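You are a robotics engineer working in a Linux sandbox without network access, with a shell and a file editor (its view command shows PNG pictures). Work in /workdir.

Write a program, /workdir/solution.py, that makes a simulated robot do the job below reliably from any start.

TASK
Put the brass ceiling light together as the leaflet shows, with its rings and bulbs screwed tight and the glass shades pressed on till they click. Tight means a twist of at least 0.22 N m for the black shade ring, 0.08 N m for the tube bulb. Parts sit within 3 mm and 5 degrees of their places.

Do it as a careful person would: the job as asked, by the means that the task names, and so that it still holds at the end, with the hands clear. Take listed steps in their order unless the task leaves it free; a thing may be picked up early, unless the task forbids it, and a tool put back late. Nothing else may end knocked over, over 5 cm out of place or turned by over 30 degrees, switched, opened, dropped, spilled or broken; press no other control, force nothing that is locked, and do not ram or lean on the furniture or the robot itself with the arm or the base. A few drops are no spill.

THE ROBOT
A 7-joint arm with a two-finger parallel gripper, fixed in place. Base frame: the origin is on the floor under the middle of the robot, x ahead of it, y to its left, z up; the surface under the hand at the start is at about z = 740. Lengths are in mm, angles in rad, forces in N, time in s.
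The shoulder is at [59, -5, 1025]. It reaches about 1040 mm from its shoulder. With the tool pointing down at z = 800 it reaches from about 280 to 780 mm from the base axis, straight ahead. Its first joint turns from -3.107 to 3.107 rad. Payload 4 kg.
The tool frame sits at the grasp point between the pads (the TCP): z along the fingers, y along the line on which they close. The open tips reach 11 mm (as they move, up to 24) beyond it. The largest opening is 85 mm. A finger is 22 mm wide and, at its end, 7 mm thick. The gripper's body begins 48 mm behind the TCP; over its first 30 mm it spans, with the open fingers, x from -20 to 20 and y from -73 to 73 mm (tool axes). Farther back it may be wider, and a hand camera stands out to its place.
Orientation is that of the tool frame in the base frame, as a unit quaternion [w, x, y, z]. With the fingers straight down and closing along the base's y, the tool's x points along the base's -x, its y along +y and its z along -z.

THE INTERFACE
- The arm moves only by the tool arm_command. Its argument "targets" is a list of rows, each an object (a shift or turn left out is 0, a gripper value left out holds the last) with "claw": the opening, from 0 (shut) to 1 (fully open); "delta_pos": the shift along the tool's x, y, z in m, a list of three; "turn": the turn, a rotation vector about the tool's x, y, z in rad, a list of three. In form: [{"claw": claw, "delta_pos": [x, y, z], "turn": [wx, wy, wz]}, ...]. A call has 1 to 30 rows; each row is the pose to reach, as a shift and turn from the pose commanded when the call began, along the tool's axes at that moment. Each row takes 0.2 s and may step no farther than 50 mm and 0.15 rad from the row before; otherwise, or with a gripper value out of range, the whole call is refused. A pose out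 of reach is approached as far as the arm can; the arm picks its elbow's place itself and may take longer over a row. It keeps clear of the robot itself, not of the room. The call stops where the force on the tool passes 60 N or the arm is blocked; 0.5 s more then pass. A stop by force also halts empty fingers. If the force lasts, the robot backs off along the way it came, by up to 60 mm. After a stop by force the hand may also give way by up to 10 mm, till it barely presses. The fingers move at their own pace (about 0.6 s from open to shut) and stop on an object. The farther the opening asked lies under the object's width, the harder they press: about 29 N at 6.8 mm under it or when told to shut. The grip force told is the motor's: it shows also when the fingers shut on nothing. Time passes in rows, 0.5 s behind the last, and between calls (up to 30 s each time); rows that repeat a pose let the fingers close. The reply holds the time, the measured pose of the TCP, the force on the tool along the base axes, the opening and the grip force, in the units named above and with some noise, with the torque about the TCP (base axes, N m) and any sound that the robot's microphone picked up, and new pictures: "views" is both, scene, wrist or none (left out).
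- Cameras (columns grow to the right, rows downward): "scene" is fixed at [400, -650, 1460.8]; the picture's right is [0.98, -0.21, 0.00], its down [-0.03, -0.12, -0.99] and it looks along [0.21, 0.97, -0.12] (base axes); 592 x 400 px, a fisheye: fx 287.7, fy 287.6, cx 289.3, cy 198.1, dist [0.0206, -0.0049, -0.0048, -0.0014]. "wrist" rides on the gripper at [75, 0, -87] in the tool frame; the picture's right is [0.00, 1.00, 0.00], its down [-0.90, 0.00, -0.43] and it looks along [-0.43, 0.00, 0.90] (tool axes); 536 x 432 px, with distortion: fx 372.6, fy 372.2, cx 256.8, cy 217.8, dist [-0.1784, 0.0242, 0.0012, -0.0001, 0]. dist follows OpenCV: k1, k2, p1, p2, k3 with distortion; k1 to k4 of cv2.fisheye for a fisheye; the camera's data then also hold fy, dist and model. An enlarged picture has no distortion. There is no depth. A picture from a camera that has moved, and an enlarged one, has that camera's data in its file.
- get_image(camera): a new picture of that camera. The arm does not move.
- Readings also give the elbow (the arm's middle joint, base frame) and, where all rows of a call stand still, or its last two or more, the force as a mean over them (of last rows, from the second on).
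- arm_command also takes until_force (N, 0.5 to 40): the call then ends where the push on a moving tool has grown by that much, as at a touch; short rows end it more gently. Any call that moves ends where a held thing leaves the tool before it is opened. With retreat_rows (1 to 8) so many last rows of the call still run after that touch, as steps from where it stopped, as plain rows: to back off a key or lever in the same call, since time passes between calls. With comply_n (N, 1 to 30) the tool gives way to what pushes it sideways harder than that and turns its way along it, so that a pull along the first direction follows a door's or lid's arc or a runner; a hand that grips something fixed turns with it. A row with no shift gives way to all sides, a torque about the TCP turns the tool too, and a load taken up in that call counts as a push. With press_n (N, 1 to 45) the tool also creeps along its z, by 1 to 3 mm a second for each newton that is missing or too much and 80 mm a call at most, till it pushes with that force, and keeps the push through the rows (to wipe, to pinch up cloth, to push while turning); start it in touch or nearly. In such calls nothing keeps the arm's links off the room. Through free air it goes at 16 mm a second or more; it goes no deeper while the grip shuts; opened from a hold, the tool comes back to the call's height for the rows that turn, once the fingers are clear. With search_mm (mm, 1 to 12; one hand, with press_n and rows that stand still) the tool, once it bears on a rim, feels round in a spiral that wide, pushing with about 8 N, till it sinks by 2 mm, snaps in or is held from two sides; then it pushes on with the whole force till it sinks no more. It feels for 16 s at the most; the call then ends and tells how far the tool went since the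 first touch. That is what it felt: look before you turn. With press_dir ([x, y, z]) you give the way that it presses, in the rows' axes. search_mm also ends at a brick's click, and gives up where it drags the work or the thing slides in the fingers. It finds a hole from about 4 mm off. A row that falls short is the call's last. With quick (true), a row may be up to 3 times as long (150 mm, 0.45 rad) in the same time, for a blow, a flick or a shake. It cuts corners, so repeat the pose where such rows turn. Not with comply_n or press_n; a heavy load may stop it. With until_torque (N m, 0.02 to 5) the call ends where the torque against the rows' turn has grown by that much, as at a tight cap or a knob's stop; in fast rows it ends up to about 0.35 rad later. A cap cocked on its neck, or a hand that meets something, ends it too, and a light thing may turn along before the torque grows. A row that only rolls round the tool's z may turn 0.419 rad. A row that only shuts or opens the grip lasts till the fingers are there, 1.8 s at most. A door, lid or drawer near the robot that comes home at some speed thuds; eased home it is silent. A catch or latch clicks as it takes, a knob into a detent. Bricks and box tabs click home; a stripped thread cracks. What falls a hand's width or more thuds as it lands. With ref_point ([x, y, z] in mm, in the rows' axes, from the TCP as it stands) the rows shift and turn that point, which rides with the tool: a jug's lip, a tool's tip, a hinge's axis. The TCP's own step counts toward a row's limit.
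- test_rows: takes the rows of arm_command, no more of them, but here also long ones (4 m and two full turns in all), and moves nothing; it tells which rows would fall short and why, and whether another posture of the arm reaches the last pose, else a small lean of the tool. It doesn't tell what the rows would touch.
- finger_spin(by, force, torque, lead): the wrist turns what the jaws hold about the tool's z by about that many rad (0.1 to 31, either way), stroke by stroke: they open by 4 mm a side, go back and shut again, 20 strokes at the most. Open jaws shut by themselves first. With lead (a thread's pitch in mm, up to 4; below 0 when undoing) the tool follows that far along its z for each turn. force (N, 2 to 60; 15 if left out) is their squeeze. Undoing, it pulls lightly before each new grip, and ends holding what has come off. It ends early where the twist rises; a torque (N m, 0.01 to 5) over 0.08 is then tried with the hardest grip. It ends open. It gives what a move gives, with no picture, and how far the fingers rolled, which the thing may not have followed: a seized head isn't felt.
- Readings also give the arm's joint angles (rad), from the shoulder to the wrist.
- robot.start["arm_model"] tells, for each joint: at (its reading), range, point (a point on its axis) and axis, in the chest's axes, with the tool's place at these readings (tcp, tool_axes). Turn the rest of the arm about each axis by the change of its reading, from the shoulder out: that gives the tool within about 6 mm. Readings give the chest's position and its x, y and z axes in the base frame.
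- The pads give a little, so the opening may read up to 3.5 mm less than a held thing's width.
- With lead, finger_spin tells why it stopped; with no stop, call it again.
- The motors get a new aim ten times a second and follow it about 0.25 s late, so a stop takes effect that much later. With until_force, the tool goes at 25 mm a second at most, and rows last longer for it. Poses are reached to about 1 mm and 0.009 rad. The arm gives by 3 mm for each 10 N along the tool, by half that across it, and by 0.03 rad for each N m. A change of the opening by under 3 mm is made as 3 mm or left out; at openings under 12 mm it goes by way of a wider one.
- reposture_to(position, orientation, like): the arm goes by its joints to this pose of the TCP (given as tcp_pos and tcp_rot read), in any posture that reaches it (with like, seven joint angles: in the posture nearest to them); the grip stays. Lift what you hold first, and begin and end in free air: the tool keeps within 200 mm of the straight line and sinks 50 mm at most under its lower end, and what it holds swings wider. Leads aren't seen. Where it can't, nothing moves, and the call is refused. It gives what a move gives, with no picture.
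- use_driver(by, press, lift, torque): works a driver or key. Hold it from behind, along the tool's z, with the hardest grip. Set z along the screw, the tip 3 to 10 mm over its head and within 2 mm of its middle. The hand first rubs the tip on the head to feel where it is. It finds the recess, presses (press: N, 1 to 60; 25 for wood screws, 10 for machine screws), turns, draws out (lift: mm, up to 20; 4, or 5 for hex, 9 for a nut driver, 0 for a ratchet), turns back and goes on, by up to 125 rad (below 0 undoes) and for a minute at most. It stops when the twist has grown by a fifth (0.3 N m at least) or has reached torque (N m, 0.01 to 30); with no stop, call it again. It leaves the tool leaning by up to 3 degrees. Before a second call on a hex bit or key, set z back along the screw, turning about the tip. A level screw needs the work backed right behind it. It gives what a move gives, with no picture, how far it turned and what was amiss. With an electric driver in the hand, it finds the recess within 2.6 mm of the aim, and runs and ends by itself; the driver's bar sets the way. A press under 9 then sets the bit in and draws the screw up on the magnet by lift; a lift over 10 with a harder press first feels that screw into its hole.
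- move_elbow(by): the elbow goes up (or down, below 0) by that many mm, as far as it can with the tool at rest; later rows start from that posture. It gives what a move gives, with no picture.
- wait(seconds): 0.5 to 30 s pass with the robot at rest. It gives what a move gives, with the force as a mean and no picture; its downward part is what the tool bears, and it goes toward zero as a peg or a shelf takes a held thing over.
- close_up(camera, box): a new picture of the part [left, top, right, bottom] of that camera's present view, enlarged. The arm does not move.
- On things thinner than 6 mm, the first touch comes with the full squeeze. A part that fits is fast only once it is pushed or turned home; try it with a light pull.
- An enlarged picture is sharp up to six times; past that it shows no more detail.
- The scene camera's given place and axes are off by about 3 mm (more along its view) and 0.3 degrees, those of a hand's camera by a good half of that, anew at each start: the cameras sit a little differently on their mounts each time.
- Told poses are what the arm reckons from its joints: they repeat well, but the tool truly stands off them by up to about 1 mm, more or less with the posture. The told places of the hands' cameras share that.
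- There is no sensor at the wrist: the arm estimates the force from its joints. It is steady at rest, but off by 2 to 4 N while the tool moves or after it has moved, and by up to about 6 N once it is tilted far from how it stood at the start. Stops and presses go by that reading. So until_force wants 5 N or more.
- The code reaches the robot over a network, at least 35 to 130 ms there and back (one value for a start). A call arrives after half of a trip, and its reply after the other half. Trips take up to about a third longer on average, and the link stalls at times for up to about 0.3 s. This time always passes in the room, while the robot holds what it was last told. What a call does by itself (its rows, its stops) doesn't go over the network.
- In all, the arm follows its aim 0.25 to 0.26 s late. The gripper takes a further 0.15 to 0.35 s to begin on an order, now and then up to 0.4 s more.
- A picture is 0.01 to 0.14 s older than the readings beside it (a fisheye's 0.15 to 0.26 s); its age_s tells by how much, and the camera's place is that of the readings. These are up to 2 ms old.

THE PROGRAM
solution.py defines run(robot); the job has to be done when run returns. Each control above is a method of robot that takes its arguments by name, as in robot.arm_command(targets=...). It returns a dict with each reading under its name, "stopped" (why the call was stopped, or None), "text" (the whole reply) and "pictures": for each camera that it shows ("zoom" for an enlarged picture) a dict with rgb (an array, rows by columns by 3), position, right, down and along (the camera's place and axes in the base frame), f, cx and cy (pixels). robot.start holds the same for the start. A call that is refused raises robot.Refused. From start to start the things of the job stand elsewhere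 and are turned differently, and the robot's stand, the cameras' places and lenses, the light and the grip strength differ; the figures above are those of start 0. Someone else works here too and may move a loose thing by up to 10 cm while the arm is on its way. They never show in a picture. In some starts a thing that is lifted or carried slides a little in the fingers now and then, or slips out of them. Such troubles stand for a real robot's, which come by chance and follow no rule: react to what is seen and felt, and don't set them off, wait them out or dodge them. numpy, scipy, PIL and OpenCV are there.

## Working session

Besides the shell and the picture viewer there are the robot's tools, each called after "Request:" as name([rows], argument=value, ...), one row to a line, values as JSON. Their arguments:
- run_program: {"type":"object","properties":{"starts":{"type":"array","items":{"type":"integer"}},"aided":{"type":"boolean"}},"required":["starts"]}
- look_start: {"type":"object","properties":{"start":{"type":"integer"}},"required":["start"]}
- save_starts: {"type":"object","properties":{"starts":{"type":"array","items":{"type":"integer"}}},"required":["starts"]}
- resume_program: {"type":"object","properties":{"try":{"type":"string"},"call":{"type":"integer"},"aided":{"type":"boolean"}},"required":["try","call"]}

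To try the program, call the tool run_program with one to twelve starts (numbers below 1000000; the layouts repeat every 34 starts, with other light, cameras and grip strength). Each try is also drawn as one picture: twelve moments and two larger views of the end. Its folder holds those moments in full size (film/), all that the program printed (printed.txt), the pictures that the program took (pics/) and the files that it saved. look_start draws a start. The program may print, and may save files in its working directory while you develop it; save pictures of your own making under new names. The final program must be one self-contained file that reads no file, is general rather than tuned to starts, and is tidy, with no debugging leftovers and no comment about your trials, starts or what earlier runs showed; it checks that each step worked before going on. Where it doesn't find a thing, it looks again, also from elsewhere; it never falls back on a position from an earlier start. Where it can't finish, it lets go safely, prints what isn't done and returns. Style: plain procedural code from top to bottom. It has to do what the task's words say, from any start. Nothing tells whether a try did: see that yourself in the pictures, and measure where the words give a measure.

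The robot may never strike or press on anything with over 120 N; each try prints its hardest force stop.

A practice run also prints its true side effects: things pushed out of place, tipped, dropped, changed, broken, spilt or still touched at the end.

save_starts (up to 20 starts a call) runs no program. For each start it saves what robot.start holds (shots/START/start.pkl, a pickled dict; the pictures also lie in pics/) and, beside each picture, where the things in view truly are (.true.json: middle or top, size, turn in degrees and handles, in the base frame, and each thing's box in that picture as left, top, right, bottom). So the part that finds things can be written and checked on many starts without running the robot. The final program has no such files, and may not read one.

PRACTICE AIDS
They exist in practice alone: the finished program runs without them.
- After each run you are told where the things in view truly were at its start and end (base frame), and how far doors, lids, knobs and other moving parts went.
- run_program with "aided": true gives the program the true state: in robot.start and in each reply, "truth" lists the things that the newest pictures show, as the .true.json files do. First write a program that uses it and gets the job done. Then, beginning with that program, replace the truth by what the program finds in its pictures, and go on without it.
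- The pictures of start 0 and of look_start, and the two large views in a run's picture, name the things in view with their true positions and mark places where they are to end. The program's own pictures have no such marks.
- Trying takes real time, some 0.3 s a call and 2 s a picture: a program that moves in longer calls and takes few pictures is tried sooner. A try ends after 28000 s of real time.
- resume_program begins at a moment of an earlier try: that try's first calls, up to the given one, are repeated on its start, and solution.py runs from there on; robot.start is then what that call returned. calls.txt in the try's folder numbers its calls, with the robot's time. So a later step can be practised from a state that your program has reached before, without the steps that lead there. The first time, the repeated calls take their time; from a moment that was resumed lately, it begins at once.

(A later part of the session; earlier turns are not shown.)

```bash
cd /workdir; ls; wc -l src/*; cat build.sh
```

```text
build.sh
clean.py
dev.py
lib0.py
mont.py
ov.py
pics
runs
shots
solution.py
src
start0
tmp
   98 src/a_head.py
  237 src/b_arm.py
  305 src/d_vision.py
   10 src/dbg.py
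    6 src/dbg2.py
   37 src/dbgw.py
  231 src/e_scene.py
  111 src/f_plan.py
  235 src/g_handle.py
   57 src/z_main.py
 1327 total
#!/bin/bash
# usage: build.sh [main.py] ; dev build with the logging wrapper
cd /workdir
cat src/[a-y]_*.py ${1:-src/z_main.py} src/dbgw.py > solution.py
python3 -c "import ast;ast.parse(open('solution.py').read())"
```

```bash
cd /workdir; cat src/a_head.py src/b_arm.py
```

```text
"""Assemble the brass ceiling light: galleries, rings, bulbs, shades, three of each.

Lengths are in mm and angles in rad. A thing is a dict with its kind, its centre "c" and its
axis "a", which points up when the thing sits in its place on the light.
"""
import itertools
import math
import re

import cv2
import numpy as np
from scipy import ndimage, optimize
from scipy.spatial.transform import Rotation

UP = np.array([0.0, 0.0, 1.0])
DOWN_TOOL = np.diag([1.0, -1.0, -1.0])      # fingers down, camera on the +x side
FULL_OPEN = 85.0
CAMERA = np.array([75.0, 0.0, -87.0])       # in the tool frame
SIGHT = np.array([-0.259, 0.0, 0.966])      # a line of sight from it that passes the fingers

APPROACH = 100.0
LIFT = 80.0
DETOUR = 5.0                                # the price of laying a part down to grip it anew

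ORDER = ("gallery", "ring", "bulb", "shade")
MATERIAL = {"gallery": "brass", "ring": "black", "bulb": "amber", "shade": "green"}

# Radius and length of the parts, and the opening that the jaws read on them.
RADIUS = {"gallery": 29.0, "ring": 21.0, "bulb": 12.5, "shade": 29.0}
LENGTH = {"gallery": 15.0, "ring": 13.0, "bulb": 85.0, "shade": 120.0}
GRIP_WIDTH = {"gallery": 56.3, "ring": 42.0, "bulb": 25.0, "shade": 57.0}

# The light bar: heights are counted from the table.
BAR_HALF = (165.0, 40.0)
BAR_TOP = 26.0
SOCKET_PITCH = 115.0
SOCKET_TOP = 78.0

# A part's underside when it is home, when it is only put on, when it has surely found its way
# in, and when it passes over its socket.
SEAT = {"gallery": 40.0, "ring": 55.0, "bulb": 58.5, "shade": 48.5}
REST = {"gallery": 40.0, "ring": 64.0, "bulb": 66.5, "shade": 50.0}
ENTERED = {"gallery": 68.0, "ring": 71.0, "bulb": 72.5, "shade": 53.0}
PASS = {"gallery": 100.0, "ring": 100.0, "bulb": 100.0, "shade": 165.0}

# Where to try when a part lands on its socket's rim: along and across the fingers.
PROBES = [(0, 0), (2.5, 0), (-2.5, 0), (0, 2.5), (0, -2.5), (5, 0), (-5, 0), (3, 3), (-3, 3), (3, -3), (-3, -3)]

# Squeeze (N), twist (N m) and pitch for screwing.
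THREAD = {"ring": {"force": 20, "torque": 0.3, "lead": 3.0},
          "bulb": {"force": 15, "torque": 0.12, "lead": 2.8}}

state = {}


# ---------------------------------------------------------------- geometry

def unit(v):
    return v / np.linalg.norm(v, axis=-1, keepdims=True)


def spin(axis, angle):
    """Rotation matrices about one unit axis, for one angle or an array of them."""
    k = np.cross(np.eye(3), axis)
    angle = np.asarray(angle, float)[..., None, None]
    return np.eye(3) + np.sin(angle) * k + (1 - np.cos(angle)) * (k @ k)


def rot_y(angle):
    return spin([0.0, 1.0, 0.0], angle)


def rot_z(angle):
    return spin(UP, angle)


def apply(matrices, vectors):
    return (matrices @ np.asarray(vectors, float)[..., None])[..., 0]


def heading(angle):
    angle = np.asarray(angle, float)
    return np.stack([np.cos(angle), np.sin(angle), 0 * angle], -1)


def bearing(v):
    return math.atan2(v[1], v[0])


def turn_onto(a, b):
    """The shortest rotation that takes the unit vector a to b."""
    return Rotation.align_vectors([b], [a])[0].as_matrix()


def rotation_size(matrix):
    return Rotation.from_matrix(matrix).magnitude()


# ---------------------------------------------------------------- the arm and the hand

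def read_arm_model(start):
    model = {key: np.array(value, float) for key, value in start["arm_model"].items()}
    model["point"] += start["chest position"]
    model["tcp"] += start["chest position"]
    point = model["point"]
    model["shoulder"] = np.array([point[0, 0], point[0, 1], point[1, 2]])
    model["upper"] = abs((point[3] - point[1]) @ model["axis"][2])
    model["fore"] = abs((point[5] - point[3]) @ model["axis"][4])
    model["hand"] = abs((model["tcp"] - point[5]) @ model["axis"][6])
    state["arm"] = model


def forward(q):
    """TCP, tool axes, and each joint's point and axis, for an array of postures."""
    arm = state["arm"]
    rot, shift = np.eye(3), np.zeros(q.shape[:-1] + (3,))
    points, axes = [], []
    for j in range(7):
        points.append(shift + apply(rot, arm["point"][j]))
        axes.append(0 * shift + apply(rot, arm["axis"][j]))
        rot = rot @ spin(unit(arm["axis"][j]), q[..., j] - arm["at"][j])
        shift = points[-1] - apply(rot, arm["point"][j])
    return (shift + apply(rot, arm["tcp"]), rot @ arm["tool_axes"].T,
            np.stack(points, -2), np.stack(axes, -2))


def postures(p, rot):
    """Postures (n, branches, 7) for n poses, and how far each stays from the arm's limits."""
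    arm = state["arm"]
    upper, fore = arm["upper"], arm["fore"]
    swivel = np.array([0.0, 0.3, -0.3, 0.6, -0.6, 0.9, -0.9])[:, None]
    wrist = (p - arm["hand"] * rot[..., 2] - arm["shoulder"])[:, None]
    span = np.linalg.norm(wrist, axis=-1, keepdims=True)
    spare = (upper + fore - 4 - span[..., 0]) / 60
    span = np.clip(span, upper - fore + 1, upper + fore - 0.1)
    ahead = unit(wrist)
    side = unit(np.cross(UP, ahead))
    along = (upper ** 2 - fore ** 2 + span ** 2) / (2 * span)
    out = np.cos(swivel) * np.cross(ahead, side) + np.sin(swivel) * side
    elbow = ahead * along + np.sqrt(upper ** 2 - along ** 2) * out
    lean = np.where((elbow * wrist)[..., :2].sum(-1) < 0, -1.0, 1.0)
    q1 = np.arctan2(lean * elbow[..., 1], lean * elbow[..., 0])
    q2 = lean * np.arccos(elbow[..., 2] / upper)
    frame = rot_z(q1) @ rot_y(q2)
    forearm = apply(frame.swapaxes(-1, -2), unit(ahead * span - elbow))
    q3, q4 = -np.arctan2(forearm[..., 1], forearm[..., 0]), np.arccos(forearm[..., 2])
    rest = (frame @ rot_z(-q3) @ rot_y(q4)).swapaxes(-1, -2) @ rot[:, None] @ rot_z(math.pi)
    branches = []
    for sign in (1, -1):
        q5 = -np.arctan2(sign * rest[..., 1, 2], sign * rest[..., 0, 2])
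        q6 = sign * np.arccos(np.clip(rest[..., 2, 2], -1, 1))
        q7 = -np.arctan2(sign * rest[..., 2, 1], -sign * rest[..., 2, 0])
        branches.append(np.stack([q1, q2, q3, q4, q5, q6, q7], -1))
    q = np.concatenate(branches, 1)
    margin = np.minimum(q - arm["range"][:, 0], arm["range"][:, 1] - q).min(-1)
    near_column = (np.linalg.norm(wrist[..., :2], axis=-1) - 190) / 200
    return q, np.minimum(margin, np.minimum(spare, near_column))


def tip_reach(width):
    """How far the finger tips lie beyond the TCP at this opening."""
    return math.sqrt(57.5 ** 2 - (width / 2 - 5.7) ** 2) - 33.0


def hand_balls(width):
    """Balls (x, y, z, radius) in the tool frame that cover the hand at this opening."""
    h, t = width / 2, tip_reach(width)
    half = [(x, h + 3.5, t - 3.5, 3.5) for x in (-8, 0, 8)]
    half += [(x, h + 7, t - z, 7) for x in (-5, 5) for z in (13, 23, 33)]
    half += [(x, h + 8, t - 45, 9) for x in (-11, 11)]
    half += [(0, h + 23, t - 50, 12), (0, max(h + 20, 52), -75, 17), (0, 20, -68, 21),
             (58, 26, -145, 27)]
    middle = [(0, 0, -105, 42), (0, 0, -150, 42), (0, 0, -200, 42), (0, 0, -250, 45),
              (0, 0, -305, 56), (79, 0, -96, 25), (-45, 0, -98, 27)]
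    return np.array(half + [(x, -y, z, r) for x, y, z, r in half] + middle, float)


def part_balls(thing):
    """Balls that cover a part, in the frame that its centre and axis are given in."""
    radius, half = RADIUS[thing["kind"]], LENGTH[thing["kind"]] / 2
    rim = turn_onto(UP, thing["a"])
    size = min(7.0, half)
    return np.array([[*(thing["c"] + s * thing["a"] + rim @ heading(k) * (radius - size)), size]
                     for s in np.linspace(size - half, half - size, 1 + int(half / 12))
                     for k in np.arange(8) * math.pi / 4])


def solid(centre, axes, half):
    """A box (three half sizes) or a cylinder along the third axis (radius, half length)."""
    return {"c": np.asarray(centre, float), "axes": axes, "half": np.array(half, float)}


def part_solid(thing):
    return solid(thing["c"], turn_onto(UP, thing["a"]),
                 (RADIUS[thing["kind"]], LENGTH[thing["kind"]] / 2))


def distance(points, solids):
    """How far each point is from the nearest of the solids."""
    nearest = np.full(points.shape[:-1], 1e3)
    for one in solids:
        local = np.abs((points - one["c"]) @ one["axes"])
        if len(one["half"]) == 2:
            local = np.stack([np.hypot(local[..., 0], local[..., 1]), local[..., 2]], -1)
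        over = local - one["half"]
        gap = np.linalg.norm(np.maximum(over, 0), axis=-1) + np.minimum(over.max(-1), 0)
        nearest = np.minimum(nearest, gap)
    return nearest


def clearance(p, rot, balls, solids, finger_slack=0.0):
    """The smallest gap between balls that ride with the tool and the room, for each pose."""
    points = p[..., None, :] + balls[:, :3] @ rot.swapaxes(-1, -2)
    over_table = points[..., 2] - state["table"] + finger_slack * (balls[:, 3] < 10)
    return (np.minimum(distance(points, solids), over_table) - balls[:, 3]).min(-1)


# ---------------------------------------------------------------- moving

def note(reply):
    """Keep the newest readings, and notice a click or a part that has left the fingers."""
    w, x, y, z = reply["tcp_rot"]
    state["p"] = np.array(reply["tcp_pos"], float)
    state["rot"] = Rotation.from_quat([x, y, z, w]).as_matrix()
    state["q"] = np.array(reply["joint angles"], float)
    state["width"] = reply["grip_width"]
    if state["held"] and (state["width"] < GRIP_WIDTH[state["held"]["kind"]] - 8
                          or "left the tool" in (reply["stopped"] or "")):
        state.update(held=None, stale=True)
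    for sound in re.findall("snap|click|pop", "".join(re.findall("heard:.*", reply["text"]))):
        state["clicked"] = sound != "pop"
    return reply


def move(robot, p, rot=None, step=40.0, width=None, **options):
    """Go straight to a pose, in rows of at most this many mm."""
    rot = state["rot"] if rot is None else rot
    while True:
        shift = state["rot"].T @ (p - state["p"])
        turn = Rotation.from_matrix(state["rot"].T @ rot).as_rotvec()
        count = math.ceil(max(np.linalg.norm(shift) / step, np.linalg.norm(turn) / 0.1, 1))
        rows = [{"delta_pos": (shift * k / count / 1000).tolist(),
                 "turn": (turn * k / count).tolist()} for k in range(1, min(count, 30) + 1)]
        if width is not None:
            rows[0]["claw"] = min(width / FULL_OPEN, 1.0)
        reply = note(robot.arm_command(targets=rows, **options))
        if count <= 30 or reply["stopped"] or "out of reach" in reply["text"]:
            return reply


def set_jaws(robot, width):
    return note(robot.arm_command(targets=[{"claw": min(width / FULL_OPEN, 1.0)}]))


def reposture(robot, p, rot, q):
    x, y, z, w = Rotation.from_matrix(rot).as_quat()
    return note(robot.reposture_to(position=[float(v) for v in p], like=[float(v) for v in q],
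                                   orientation=[float(w), float(x), float(y), float(z)]))


def choose(path, rots, balls, solids, cost=0.0):
    """Pick the best of n short paths, given as places (steps, n, 3) and tool axes.

    Returns its index, the posture at its first step and its price, or None if none is free.
    """
    path = np.array(path)
    rots = np.broadcast_to(rots, path.shape + (3,))
    q, margin = map(np.array, zip(*map(postures, path, rots)))
    steady = np.abs(np.diff(q, axis=0)).max((0, 3), initial=0) < 1.0
    margin = np.where(steady, margin.min(0), -1)
    reached = margin.max(1) > 0.06
    gap = np.zeros(len(reached))
    gap[reached] = clearance(path[:, reached], rots[:, reached], balls, solids, 30.0).min(0)
    price = (cost + 12 / (np.clip(gap, 0, 25) + 2))[:, None] + 0.25 / np.clip(margin, 0.01, 0.35)
    price += 0.5 * np.abs(q[0, ..., 2]) + 0.08 * np.abs(q[0] - state["q"]).max(-1)
    price += 2 * np.maximum(0.3 - np.abs(q[..., 5]).min(0), 0)
    price[(margin <= 0.06) | (gap[:, None] < 0.5)] = np.inf
    index, branch = np.unravel_index(np.argmin(price), price.shape)
    if not np.isfinite(price[index, branch]):
        return None
    return index, q[0, index, branch], price[index, branch]


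def route_gap(corners, balls, solids):
    """The clearance of hand and forearm along straight lines between postures."""
    q = np.concatenate([np.linspace(a, b, 24) for a, b in zip(corners, corners[1:])])
    p, rot, joints, _ = forward(q)
    forearm = np.linspace(joints[:, 3], joints[:, 5], 6)
    return np.minimum(clearance(p, rot, balls, solids), distance(forearm, solids).min(0) - 50)


def exact_posture(p, rot, q):
    """Refine a rough posture with the arm's own model."""
    limits = state["arm"]["range"]
    for _ in range(8):
        now, axes_now, joints, axes = forward(q)
        jacobian = np.hstack([np.cross(axes, now - joints), 300 * axes]).T
        error = np.r_[p - now, 300 * Rotation.from_matrix(rot @ axes_now.T).as_rotvec()]
        q = q + jacobian.T @ np.linalg.solve(jacobian @ jacobian.T + 400 * np.eye(6), error)
        q = np.clip(q, limits[:, 0] + 0.04, limits[:, 1] - 0.04)
    return q


def follow(robot, q, goal=None, depth=0):
    """Go to a posture by the joints, in pieces short enough to keep to the straight line."""
    if np.abs(q - state["q"])[:6].max() < 0.9:
        try:
            return not reposture(robot, *(goal or forward(q)[:2]), q)["stopped"]
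        except robot.Refused:
            pass
    return (depth < 4 and follow(robot, (q + state["q"]) / 2, None, depth + 1)
            and follow(robot, q, goal, depth + 1))


def travel(robot, p, rot, q, balls, solids):
    """Go to a pose through free air, over whatever stands between. True if it got there."""
    q = exact_posture(p, rot, q)
    limits = state["arm"]["range"]
    for _ in range(3):
        routes = [[state["q"], q]]
        for rise, fold in itertools.product((0.1, 0.2, 0.35, 0.55), (0.0, -0.25, 0.25)):
            bend = np.array([0, -rise, 0, fold, 0, 0, 0])
            routes.append([state["q"], *np.clip([state["q"] + bend, q + bend],
                                                limits[:, 0] + 0.1, limits[:, 1] - 0.1), q])
        gaps = [route_gap(route, balls, solids) for route in routes]
        enough = min(35.0, gaps[0][0] - 3, gaps[0][-1] - 3)
        best = np.argmax([min(gap.min(), enough) for gap in gaps])
        if gaps[best].min() < min(enough, 5.0):
            return False
        if (all(follow(robot, corner) for corner in routes[best][1:-1])
                and follow(robot, q, (p, rot))):
            return True
    return False
```

```bash
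cd /workdir; cat src/d_vision.py src/e_scene.py
```

```text
# ---------------------------------------------------------------- pictures

def project(view, points):
    local = (points - view["position"]) @ view["axes"]
    depth = np.maximum(local[..., 2], 1e-3)
    x, y = np.clip(local[..., 0] / depth, -1.3, 1.3), np.clip(local[..., 1] / depth, -1.3, 1.3)
    k1, k2, p1, p2, k3 = view["dist"]
    r2 = x * x + y * y
    scale = 1 + r2 * (k1 + r2 * (k2 + r2 * k3))
    u = x * scale + 2 * p1 * x * y + p2 * (r2 + 2 * x * x)
    v = y * scale + p1 * (r2 + 2 * y * y) + 2 * p2 * x * y
    return np.stack([view["cx"] + view["f"] * u, view["cy"] + view["fy"] * v], -1)


def sample(image, pixels):
    """The image at these pixels; 0 outside it."""
    grid = pixels.reshape(pixels.shape[0], -1, 2).astype(np.float32)
    values = cv2.remap(image, grid, None, cv2.INTER_LINEAR)
    return values.reshape(pixels.shape[:-1] + image.shape[2:])


def mount_camera(view, correction):
    """Set the view's camera from its told place and a correction (shift, turn) in tool axes."""
    view["position"] = view["told position"] + view["rot"] @ correction[:3]
    view["axes"] = Rotation.from_rotvec(view["rot"] @ correction[3:]).as_matrix() @ view["told axes"]


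def uncovered(view, balls):
    """1 where the picture is not hidden by these balls, which ride with the tool."""
    mask = np.ones(view["logs"].shape[:2], np.float32)
    centres = view["p"] + balls[:, :3] @ view["rot"].T
    depths = (centres - view["position"]) @ view["axes"][:, 2]
    for (u, v), depth, radius in zip(project(view, centres), depths, balls[:, 3]):
        if depth > 30 and radius < 15:
            cv2.circle(mask, (round(u), round(v)), round(view["f"] * (radius + 2.5) / depth), 0, -1)
    return mask


def make_view(reply):
    """A wrist picture as brightness, redness and yellowness, each counted from the table's wood."""
    picture = reply["pictures"]["wrist"]
    view = {key: picture[key] for key in ("f", "fy", "cx", "cy", "dist")}
    view.update({"p": state["p"], "rot": state["rot"], "told position": picture["position"],
                 "told axes": np.stack([picture["right"], picture["down"], picture["along"]], 1)})
    mount_camera(view, state["camera"])
    logs = np.log(cv2.GaussianBlur(picture["rgb"].astype(np.float32), (0, 0), 0.7) + 4)
    red, green, blue = cv2.split(logs)
    view["logs"] = cv2.merge([green, red - green, green - blue])
    view["open"] = uncovered(view, hand_balls(state["width"]))
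    balance(view)
    return view


def balance(view):
    """Find the wood's colour in this picture: near the known one, else the commonest warm one."""
    pixels = view["logs"][::4, ::4].reshape(-1, 3)
    wood = state["wood"]
    if wood is None:
        reds, yellows = np.arange(0.0, 0.3, 0.01), np.arange(0.17, 0.46, 0.01)
        counts = np.histogram2d(*pixels[pixels[:, 0] > 4.5, 1:].T, [reds, yellows])[0]
        row, column = np.unravel_index(np.argmax(ndimage.gaussian_filter(counts, 1)), counts.shape)
        wood = np.array([4.95, reds[row], yellows[column]])
    for reach in (0.05, 0.04, 0.03):
        near = (np.abs(pixels - wood) < (0.45, reach * 0.7, reach)).all(1)
        if near.sum() > 600:
            wood = np.median(pixels[near], 0)
    view["colour"] = view["logs"] - wood.astype(np.float32)


def look(robot):
    return make_view(note(robot.arm_command(targets=[{}], views="wrist")))


def ramp(values, low, high):
    return np.clip((values - low) / (high - low), 0, 1)


def material(view, name):
    """How much each pixel looks like a material, from 0 to 1."""
    light, red, yellow = cv2.split(view["colour"])
    if name == "brass":
        return ramp(yellow, 0.14, 0.30)
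    if name == "black":
        return ramp(light, -0.45, -0.8) * ramp(yellow, 0.2, 0.1) * ramp(yellow, -0.6, -0.45)
    if name == "amber":
        return (ramp(yellow, 0.03, 0.10) * ramp(yellow, 0.34, 0.24) * ramp(red, -0.03, 0.0)
                * ramp(light, -0.5, -0.3))
    if name == "silver":
        return ramp(yellow, -0.03, -0.12) * ramp(red, -0.25, -0.15)
    if name == "green":
        return (ramp(red, -0.08, -0.15) * ramp(0.6 * yellow - red, 0.07, 0.14)
                * ramp(yellow, -0.55, -0.42) * ramp(light, -1.3, -1.0))
    if name == "blue":
        return ramp(yellow, -0.4, -0.55)
    if name == "paper":
        return (ramp(yellow, -0.09, -0.15) * ramp(yellow, -0.36, -0.3) * ramp(light, -0.7, -0.45)
                * ramp(red, -0.2, -0.14))
    return ramp(np.hypot(red * 1.5, yellow), 0.09, 0.06) * ramp(light, -0.9, -0.6)


# ---------------------------------------------------------------- finding things on the table

def ground_grid(centre, half, height, cell):
    steps = np.arange(-half, half + 1, cell)
    x, y = np.meshgrid(centre[0] + steps, centre[1] + steps, indexing="ij")
    return np.stack([x, y, 0 * x + state["table"] + height], -1)


def plan_view(views, grid, names):
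    """Materials on a level grid, mixed from the views that look most steeply at each cell."""
    total, maps = 0.0, dict.fromkeys(names, 0.0)
    for view in views:
        pixels = project(view, grid)
        steep = unit(view["position"] - grid)[..., 2]
        weight = (sample(view["open"], pixels) > 0.99) * (steep > 0.45) * steep ** 12
        total = total + weight
        for name in names:
            maps[name] = maps[name] + weight * sample(material(view, name), pixels)
    maps = {name: (value / np.maximum(total, 1e-9)).astype(np.float32) for name, value in maps.items()}
    return maps, (total > 0).astype(np.float32)


def stencil(kind, u, v):
    """The regions of a thing seen from above, as (material, weight, region); its body first.

    u runs along the thing, and v across it.
    """
    r, side = np.hypot(u, v), np.abs(v)

    def border(length, width, near, far):
        out = np.maximum(np.abs(u) - length, side - width)
        return (out > near) & (out < far)

    if kind == "gallery":
        return [("brass", 1, (r > 18) & (r < 27)), ("brass", -0.4, r < 7),
                ("brass", -1, (r > 35) & (r < 42)), ("wood", 0.3, (r > 35) & (r < 42))]
    if kind == "ring":
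        return [("black", 1, (r > 15) & (r < 20.5)), ("black", -0.5, r < 8),
                ("black", -1, (r > 28) & (r < 34)), ("wood", 0.3, (r > 28) & (r < 34))]
    if kind == "bulb":
        return [("amber", 0.8, (u > -16) & (u < 39) & (side < 11)),
                ("silver", 0.4, (u > -42) & (u < -25) & (side < 5)),
                ("amber", -0.8, border(42, 12, 4, 10)), ("wood", 0.2, border(42, 12, 4, 10))]
    if kind == "shade":
        return [("green", 1, border(60, 29, -99, -2)), ("green", -0.7, border(64, 29, 4, 12)),
                ("wood", 0.3, border(64, 29, 4, 12))]
    if kind == "bar":
        return [("brass", 1, border(*BAR_HALF, -16, -2)), ("brass", -1, border(*BAR_HALF, 5, 16)),
                ("wood", 0.3, border(*BAR_HALF, 5, 16))]
    if kind == "rack":
        return [("blue", 1, border(90, 28, -14, -2)), ("blue", -1, border(90, 28, 3, 12))]
    return [("paper", 1, (u > 1) & (u < 13) & (side < 205)), ("paper", -0.7, (u > -16) & (u < -3) & (side < 205)),
            ("paper", -0.6, (u > -4) & (u < 10) & (side > 218) & (side < 250)),
            ("wood", 0.3, (u > -16) & (u < -3) & (side < 205))]


# For each kind: the height to look at, the size of a cell, the stencil's reach, and the span
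# (in half turns) and number of its headings.
SEARCH = {"gallery": (8, 3, 45, 1, 1), "ring": (7, 2.5, 35, 1, 1), "bulb": (12.5, 3, 60, 2, 32),
          "shade": (29, 5, 90, 1, 18), "bar": (20, 4, 196, 1, 60),
          "rack": (22, 4, 112, 1, 36), "leaflet": (0, 4, 256, 2, 120)}


def detect(views, kind, centre, half, count=1, least=0.6, seen=0.8):
    """The best matches for a kind within a square of the table, as (score, centre, heading)."""
    height, cell, reach, span, turns = SEARCH[kind]
    grid = ground_grid(centre, half + reach, height, cell)
    x, y = np.meshgrid(*[np.arange(-reach, reach + 1, cell)] * 2, indexing="ij")
    maps, known = plan_view(views, grid, {name for name, _, _ in stencil(kind, x, y)})
    best, angles = np.zeros(known.shape), np.zeros(known.shape)
    for angle in np.arange(turns) * span * math.pi / turns:
        cos, sin = math.cos(angle), math.sin(angle)
        score = 0.0
        for index, (name, weight, region) in enumerate(stencil(kind, x * cos + y * sin, y * cos - x * sin)):
            kernel = (region / region.sum()).astype(np.float32)
            cover = cv2.filter2D(known, -1, kernel, borderType=cv2.BORDER_CONSTANT)
            share = cv2.filter2D(maps[name], -1, kernel, borderType=cv2.BORDER_CONSTANT)
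            score = score + weight * share / np.maximum(cover, seen if index == 0 else 0.5)
        angles[score > best] = angle
        best = np.maximum(best, score)
    best[np.abs(grid - grid.mean((0, 1))).max(-1) > half] = 0
    found = []
    while len(found) < count and best.max() > least:
        peak = np.unravel_index(np.argmax(best), best.shape)
        found.append((best[peak], grid[peak].copy(), angles[peak]))
        offset = (grid - grid[peak]) @ rot_z(angles[peak])
        length, width = {"bulb": (60, 20), "shade": (90, 45)}.get(kind, (38, 38))
        best[(np.abs(offset[..., 0]) < length) & (np.abs(offset[..., 1]) < width)] = 0
    return found


# ---------------------------------------------------------------- measuring things by their edges

# Each shape as cylinders (from, to, radius) and further circles (at, radius) along its axis,
# counted from its centre; those of a socket and of a hole in the rack are counted from the top.
CYLINDERS = {"gallery": [(-7.5, 0.5, 29), (0.5, 6, 24)], "ring": [(-6.5, 6.5, 21)],
             "bulb": [(-41, -30, 6.8), (-30, -23, 8.2), (-14, 31, 12.5)],
             "shade": [(-60, 60, 29)], "socket": [(-37, -2.5, 14)], "hole": []}
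CIRCLES = {"gallery": [(7.5, 22.5), (7.5, 14.5)], "ring": [(6.5, 16)], "bulb": [],
           "shade": [], "socket": [(0, 12), (0, 9.25)], "hole": [(0, 9.25)]}


def shape_solids(thing):
    axes = turn_onto(UP, thing["a"])
    return [solid(thing["c"] + thing["a"] * (low + high) / 2, axes, (radius, (high - low) / 2))
            for low, high, radius in CYLINDERS[thing["kind"]]]


def shape_edges(thing, eye):
    """Points on the edges that a thing can show to the eye, and the way each edge runs."""
    kind, centre, axis = thing["kind"], thing["c"], thing["a"]
    axes = turn_onto(UP, axis)
    points, ways = [], []
    circles = [(s, radius) for low, high, radius in CYLINDERS[kind] for s in (low, high)]
    for s, radius in ([] if kind == "bulb" else circles + CIRCLES[kind]):
        out = heading(np.linspace(0, 2 * math.pi, int(radius * 2.5), endpoint=False)) @ axes.T
        points.append(centre + s * axis + radius * out)
        ways.append(np.cross(axis, out))
    towards = (eye - centre) - axis * ((eye - centre) @ axis)
    away = np.linalg.norm(towards)
    for (low, high, radius), sign in itertools.product(CYLINDERS[kind], (1, -1)):
        if away > radius * 1.2:
            out = spin(axis, sign * math.acos(radius / away)) @ towards / away
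            stations = np.arange(low + 0.5, high, 0.8 if kind == "bulb" else 2.0)[:, None]
            points.append(centre + stations * axis + radius * out)
            ways.append(0 * stations + axis)
    if kind == "bulb":
        for s, radius, sign in ((30.5, 12.3, 1), (-36.3, 6.5, -1)):
            sight = unit(eye - centre - s * axis)
            pole = unit(sign * axis - sight * (sign * axis @ sight))
            out = spin(sight, np.linspace(-1, 1, int(radius * 3))) @ pole
            points.append(centre + s * axis + radius * out)
            ways.append(np.cross(sight, out))
    return np.concatenate(points), np.concatenate(ways)


def visible_edges(view, things, covers=(), mask=None):
    """The edge points of these things that nothing hides, and their normals in the picture."""
    points, ways = map(np.concatenate, zip(*[shape_edges(thing, view["position"]) for thing in things]))
    opaque = [one for thing in [*things, *covers] if thing["kind"] not in ("shade", "bulb")
              for one in shape_solids(thing)]
    rays = points + np.geomspace(1.5, 90, 14)[:, None, None] * unit(view["position"] - points)
    pixels = project(view, points)
    along = project(view, points + ways) - pixels
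    keep = (distance(rays, opaque).min(0) > -0.4) & (np.linalg.norm(along, axis=-1) > 0.2)
    keep &= sample(view["open"] if mask is None else mask, pixels) > 0.99
    return points[keep], unit(along[keep]) @ [[0, 1], [-1, 0]]


def fit_edges(view, things, freedoms, covers=(), mask=None):
    """Move things together till their edges lie on the picture's.

    Each freedom is (way, pivot, reach): a shift along the way if the pivot is None, else a turn.
    Returns the moved things and the mean strength of the edges under them, from 0 to 1.
    """
    contrast = view["colour"] * np.float32([1.0, 3.0, 2.5])
    strength = 0.0
    for narrowing in (1.0, 0.35, 0.12, 0.04):
        points, normals = visible_edges(view, things, covers, mask)
        if len(points) < 25:
            return things, 0.0
        pixels = project(view, points)
        flows = [way if pivot is None else np.cross(way, points - pivot) for way, pivot, _ in freedoms]
        reach = np.array([one[2] for one in freedoms]) * narrowing
        gain = np.stack([((project(view, points + 0.01 * r * flow) - pixels) * normals).sum(-1) * 100
                         for flow, r in zip(flows, reach)], -1)
        levels = {1: 41, 2: 21, 3: 15}.get(len(freedoms), 9)
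        trials = np.array(list(itertools.product(np.linspace(-1, 1, levels), repeat=len(freedoms))))
        span = np.abs(gain).sum(1).max() + 6
        offsets = np.arange(-span, span, 0.25)
        profile = sample(contrast, pixels[:, None] + offsets[:, None] * normals[:, None])
        blur = max(np.abs(gain).mean(0).max() / levels * 1.2, 0.5)
        slope = np.linalg.norm(ndimage.gaussian_filter1d(profile, 2.5, 1, order=1), axis=-1) * 4
        edge = ndimage.gaussian_filter1d(slope / (slope + 0.1), blur * 4, 1)
        bins = np.rint((trials @ gain.T + span) * 4).astype(int)
        scores = edge[np.arange(len(points)), bins].mean(1)
        best = np.argmax(scores - 0.01 * narrowing * (trials ** 2).sum(1))
        strength = scores[best]
        for (way, pivot, _), amount in zip(freedoms, trials[best] * reach):
            things = [moved(thing, way, pivot, amount) for thing in things]
    return things, strength


def colour_match(view, thing):
    """How much more of a part's material lies inside its outline than just outside, up to 1."""
    outline = cv2.convexHull(project(view, shape_edges(thing, view["position"])[0]).astype(np.int32))
    inside = cv2.fillConvexPoly(np.zeros(view["open"].shape, np.uint8), outline, 1)
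    band = (cv2.dilate(inside, np.ones((17, 17))) - cv2.dilate(inside, np.ones((5, 5)))) * view["open"]
    share, inside = material(view, MATERIAL[thing["kind"]]), inside * view["open"]
    return ((share * inside).sum() / max(inside.sum(), 0.6 * cv2.contourArea(outline), 1)
            - (share * band).sum() / max(band.sum(), 1))


def moved(thing, way, pivot, amount):
    if pivot is None:
        return {**thing, "c": thing["c"] + way * amount}
    turn = spin(way, amount)
    return {**thing, "c": pivot + turn @ (thing["c"] - pivot), "a": turn @ thing["a"]}


def level_freedoms(reach, pivot=None, turn=0.0):
    shifts = [(way, None, reach) for way in np.eye(3)[:2]]
    return shifts if pivot is None else shifts + [(UP, pivot, turn)]




# ---------------------------------------------------------------- what is known of the table

def socket(index):
    bar = state["bar"]
    top = bar["c"] + (index - 1) * SOCKET_PITCH * heading(bar["yaw"]) + SOCKET_TOP * UP
    return {"kind": "socket", "c": top, "a": UP}


def on_socket(index, kind, underside):
    rise = underside + LENGTH[kind] / 2 - SOCKET_TOP
    return {"kind": kind, "c": socket(index)["c"] + rise * UP, "a": UP}


def stack(index):
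    """A socket and the parts that are on it."""
    return [socket(index)] + [on_socket(index, *entry) for entry in state["stacks"][index].items()]


def lying(thing):
    return abs(thing["a"][2]) < 0.6


def free_sockets(kind):
    return [index for index in range(3) if kind not in state["stacks"][index]]


def fixed_solids():
    bar = state["bar"]
    solids = [solid(bar["c"], rot_z(bar["yaw"]), (*BAR_HALF, BAR_TOP)), *state["furniture"].values()]
    for index in range(3):
        solids.append(solid(socket(index)["c"] - 39 * UP, np.eye(3), (15, 39)))
        solids += [part_solid(thing) for thing in stack(index)[1:]]
    return solids


def obstacles(without=None):
    """Solids for all that stands on the table; one tall slab as long as it hasn't been seen."""
    if not state["overview"]:
        return [solid([0, 0, state["table"]], np.eye(3), (2000, 290))]
    return fixed_solids() + [part_solid(thing) for thing in state["loose"] if thing is not without]


def riding_balls():
    """Balls that cover the hand and what it holds."""
    balls = hand_balls(state["width"])
    return np.vstack([balls, part_balls(state["held"])]) if state["held"] else balls


def go(robot, p, rot, q):
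    return travel(robot, p, rot, q, riding_balls(), obstacles())


def table_point(azimuth, radius):
    return radius * heading(azimuth) + state["table"] * UP


def outward(point):
    return bearing(point - state["arm"]["shoulder"])


def leaned(rots, point, degrees):
    """Tool axes with the fingers tipped away from the robot by each of these angles."""
    leans = spin(heading(outward(point) - math.pi / 2), np.radians(degrees))
    return (leans[:, None] @ rots).reshape(-1, 3, 3)


# ---------------------------------------------------------------- looking

def inspect(robot, point, reach, turn=None, slant=0.0):
    """Look down at a point from this far, with the tool turned so from outward. None if it can't."""
    turns = np.arange(12) * math.pi / 6 if turn is None else np.array([turn])
    rots = leaned(rot_z(outward(point) + turns) @ DOWN_TOOL, point, np.arange(-20, 61, 10))
    places = point - rots @ (CAMERA + reach * SIGHT)
    cost = 6 * (np.arccos(-(rots @ SIGHT)[:, 2]) - slant) ** 2 - 0.1 * (rots * state["rot"]).sum((1, 2))
    best = choose([places], rots, riding_balls() + [0, 0, 0, 10], obstacles(), cost)
    return look(robot) if best and go(robot, places[best[0]], rots[best[0]], best[1]) else None


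def fit_bar(view, reach):
    """Correct the bar's place by the sockets and what is on them. True if they were seen."""
    things = [stack(index) for index in range(3)]
    fitted, strength = fit_edges(view, sum(things, []),
                                 level_freedoms(reach, state["bar"]["c"], reach / 150))
    if strength < 0.42:
        return False
    first, middle, last = [thing["c"] for thing in fitted if thing["kind"] == "socket"]
    state["bar"] = {"c": middle - SOCKET_TOP * UP, "yaw": bearing(last - first)}
    return True


def spot_bar(view, near):
    """Find the bar within reach of a point and take the wood's colour from around it."""
    before = state["bar"]
    for _, centre, yaw in detect([view], "bar", near, 130, least=0.55):
        if before and math.cos(yaw - before["yaw"]) < 0:
            yaw += math.pi
        state["bar"] = {"c": np.r_[centre[:2], state["table"]], "yaw": yaw}
        if fit_bar(view, 12):
            around = heading(np.arange(0, 2 * math.pi, 0.02)) * (220, 75, 0) @ rot_z(-yaw)
            pixels = project(view, state["bar"]["c"] + around)
            state["wood"] = np.median(sample(view["logs"], pixels)[sample(view["open"], pixels) > 0.99], 0)
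            return True
    state["bar"] = before
    return False


def find_bar(robot):
    """Look over the table till the light bar shows. True if it did."""
    first = bearing(state["bar"]["c"] if state["bar"] else state["p"])
    for radius, offset in itertools.product((620, 780, 460), (0, 0.4, -0.4, 0.8, -0.8, 1.3, -1.3)):
        point = table_point(first + offset, radius)
        view = inspect(robot, point, 540, 0.0)
        for _, centre, _ in detect([view], "bar", point, 300, least=0.55) if view else []:
            view = inspect(robot, centre, 470, 0.0)
            if view and spot_bar(view, centre):
                return True
    return False


def fit_rack(view, reach):
    """Correct the rack's place by its three holes, if they show."""
    rack = state["furniture"].get("rack")
    if rack:
        holes = [{"kind": "hole", "c": rack["c"] + rack["axes"] @ (60 * k, 0, 27), "a": UP} for k in (-1, 0, 1)]
        if len(visible_edges(view, holes)[0]) > 40:
            holes, strength = fit_edges(view, holes, level_freedoms(reach, rack["c"], reach / 70))
            if strength > 0.6:
                rack.update(c=holes[1]["c"] - 27 * UP, axes=rot_z(bearing(holes[2]["c"] - holes[0]["c"])))


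def find_furniture(views):
    """The bulb rack and the leaflet, which the hand has to keep off."""
    for _, centre, yaw in detect(views, "rack", state["bar"]["c"], 420, least=0.55):
        state["furniture"]["rack"] = solid(centre - 22 * UP, rot_z(yaw), (90, 28, 27))
        fit_rack(min(views, key=lambda view: np.linalg.norm(project(view, centre) - (260, 160))), 6)
    for _, foot, yaw in detect(views, "leaflet", state["bar"]["c"], 380, least=0.65):
        axes = rot_z(yaw) @ rot_y(0.5)
        state["furniture"]["leaflet"] = solid(foot + axes @ (57, 0, 130), axes, (60, 218, 178))


def measure(view, thing, reach):
    """A thing on the table moved onto its edges in the picture, and how strong those are."""
    turns = (thing["c"], min(reach / 45, 0.25)) if lying(thing) else ()
    [thing], strength = fit_edges(view, [thing], level_freedoms(reach, *turns))
    return thing, strength


def remeasure(view, thing):
    """Correct a loose part's place from a near picture. False if it isn't there."""
    seen, strength = measure(view, thing, 8)
    if strength < 0.36 or colour_match(view, seen) < 0.25:
        return False
    thing.update(seen)
    return True


def spot_parts(view):
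    """The loose parts that one picture may show, each with a score and its line of sight."""
    eye, ahead = view["position"], view["axes"][:, 2]
    middle = eye + ahead * (state["table"] - eye[2]) / ahead[2]
    fixed, found = fixed_solids(), []
    for kind in filter(free_sockets, ORDER):
        for match, centre, angle in detect([view], kind, middle, 360, 5, 0.45 if kind == "shade" else 0.7):
            back = unit(eye - centre)
            sight = centre + np.arange(-5, 400, 4)[:, None] * back
            guesses = [(centre, heading(angle) if kind in ("bulb", "shade") else UP, 9)]
            if kind == "shade":
                guesses = [(centre, heading(angle), 20), (centre + back * 31 / back[2], UP, 35)]
            for place, axis, reach in guesses if distance(sight, fixed).min() > 3 else []:
                thing, strength = measure(view, {"kind": kind, "c": place, "a": axis}, reach)
                match = 1.3 * colour_match(view, thing) if kind == "shade" else match
                if match > 0.7 and strength > 0.38:
                    found.append({**thing, "score": match + 2 * strength + back[2], "sight": sight})
    return found


def merge_parts(found):
    """The best of the parts found, without those that overlap or show through a better one."""
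    parts = []
    for thing in sorted(found, key=lambda thing: -thing["score"]):
        known, balls = [part_solid(part) for part in parts], part_balls(thing)
        if (distance(thing["sight"], known).min() > 2
                and (distance(balls[:, :3], known) - balls[:, 3]).min() > -10):
            parts.append(thing)
    return parts


def survey(robot, wide=False):
    """Find the bar and all that lies around it afresh. True if the bar was found."""
    if not state["held"]:
        set_jaws(robot, FULL_OPEN)
    if not find_bar(robot):
        return False
    azimuth, views = bearing(state["bar"]["c"]), []
    for radius, count, way in ((460, 3, 1), (640, 4, -1), (820, 3, 1)):
        span = 1.0 if wide else 0.17 * count
        for offset in np.linspace(-way * span, way * span, count + 3 * wide):
            views += filter(None, [inspect(robot, table_point(azimuth + offset, radius), 470, 0.0)])
    if not views:
        return False
    find_furniture(views)
    state.update(overview=views, loose=merge_parts(sum(map(spot_parts, views), [])), stale=False)
    return True


def calibrate(robot):
    """Find the camera's true mount and the table's height from the sockets, seen from all sides."""
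    sightings = []
    for turn in (2.1, 0.7, -0.7, -2.1):
        view = inspect(robot, socket(1)["c"], 300, turn)
        for index in range(3) if view else []:
            [seen], strength = fit_edges(view, [socket(index)], level_freedoms(5))
            if strength > 0.6:
                sightings.append((view, index, project(view, seen["c"])))
    guess = np.r_[np.zeros(6), state["bar"]["c"], state["bar"]["yaw"]]
    spread = np.array([1.0, 1.0, 1.0, 0.002, 0.002, 0.002, 5.0, 5.0, 1.5, 0.03])

    def misses(steps):
        values = guess + steps * spread
        state.update(camera=values[:6], table=values[8], bar={"c": values[6:9], "yaw": values[9]})
        errors = [steps]
        for view, index, pixel in sightings:
            mount_camera(view, state["camera"])
            errors.append((project(view, socket(index)["c"]) - pixel) / 0.6)
        return np.concatenate(errors)

    misses(optimize.least_squares(misses, np.zeros(10), loss="soft_l1").x)
    for thing in state["loose"]:
        thing["c"][2] += state["table"] - guess[8]
```

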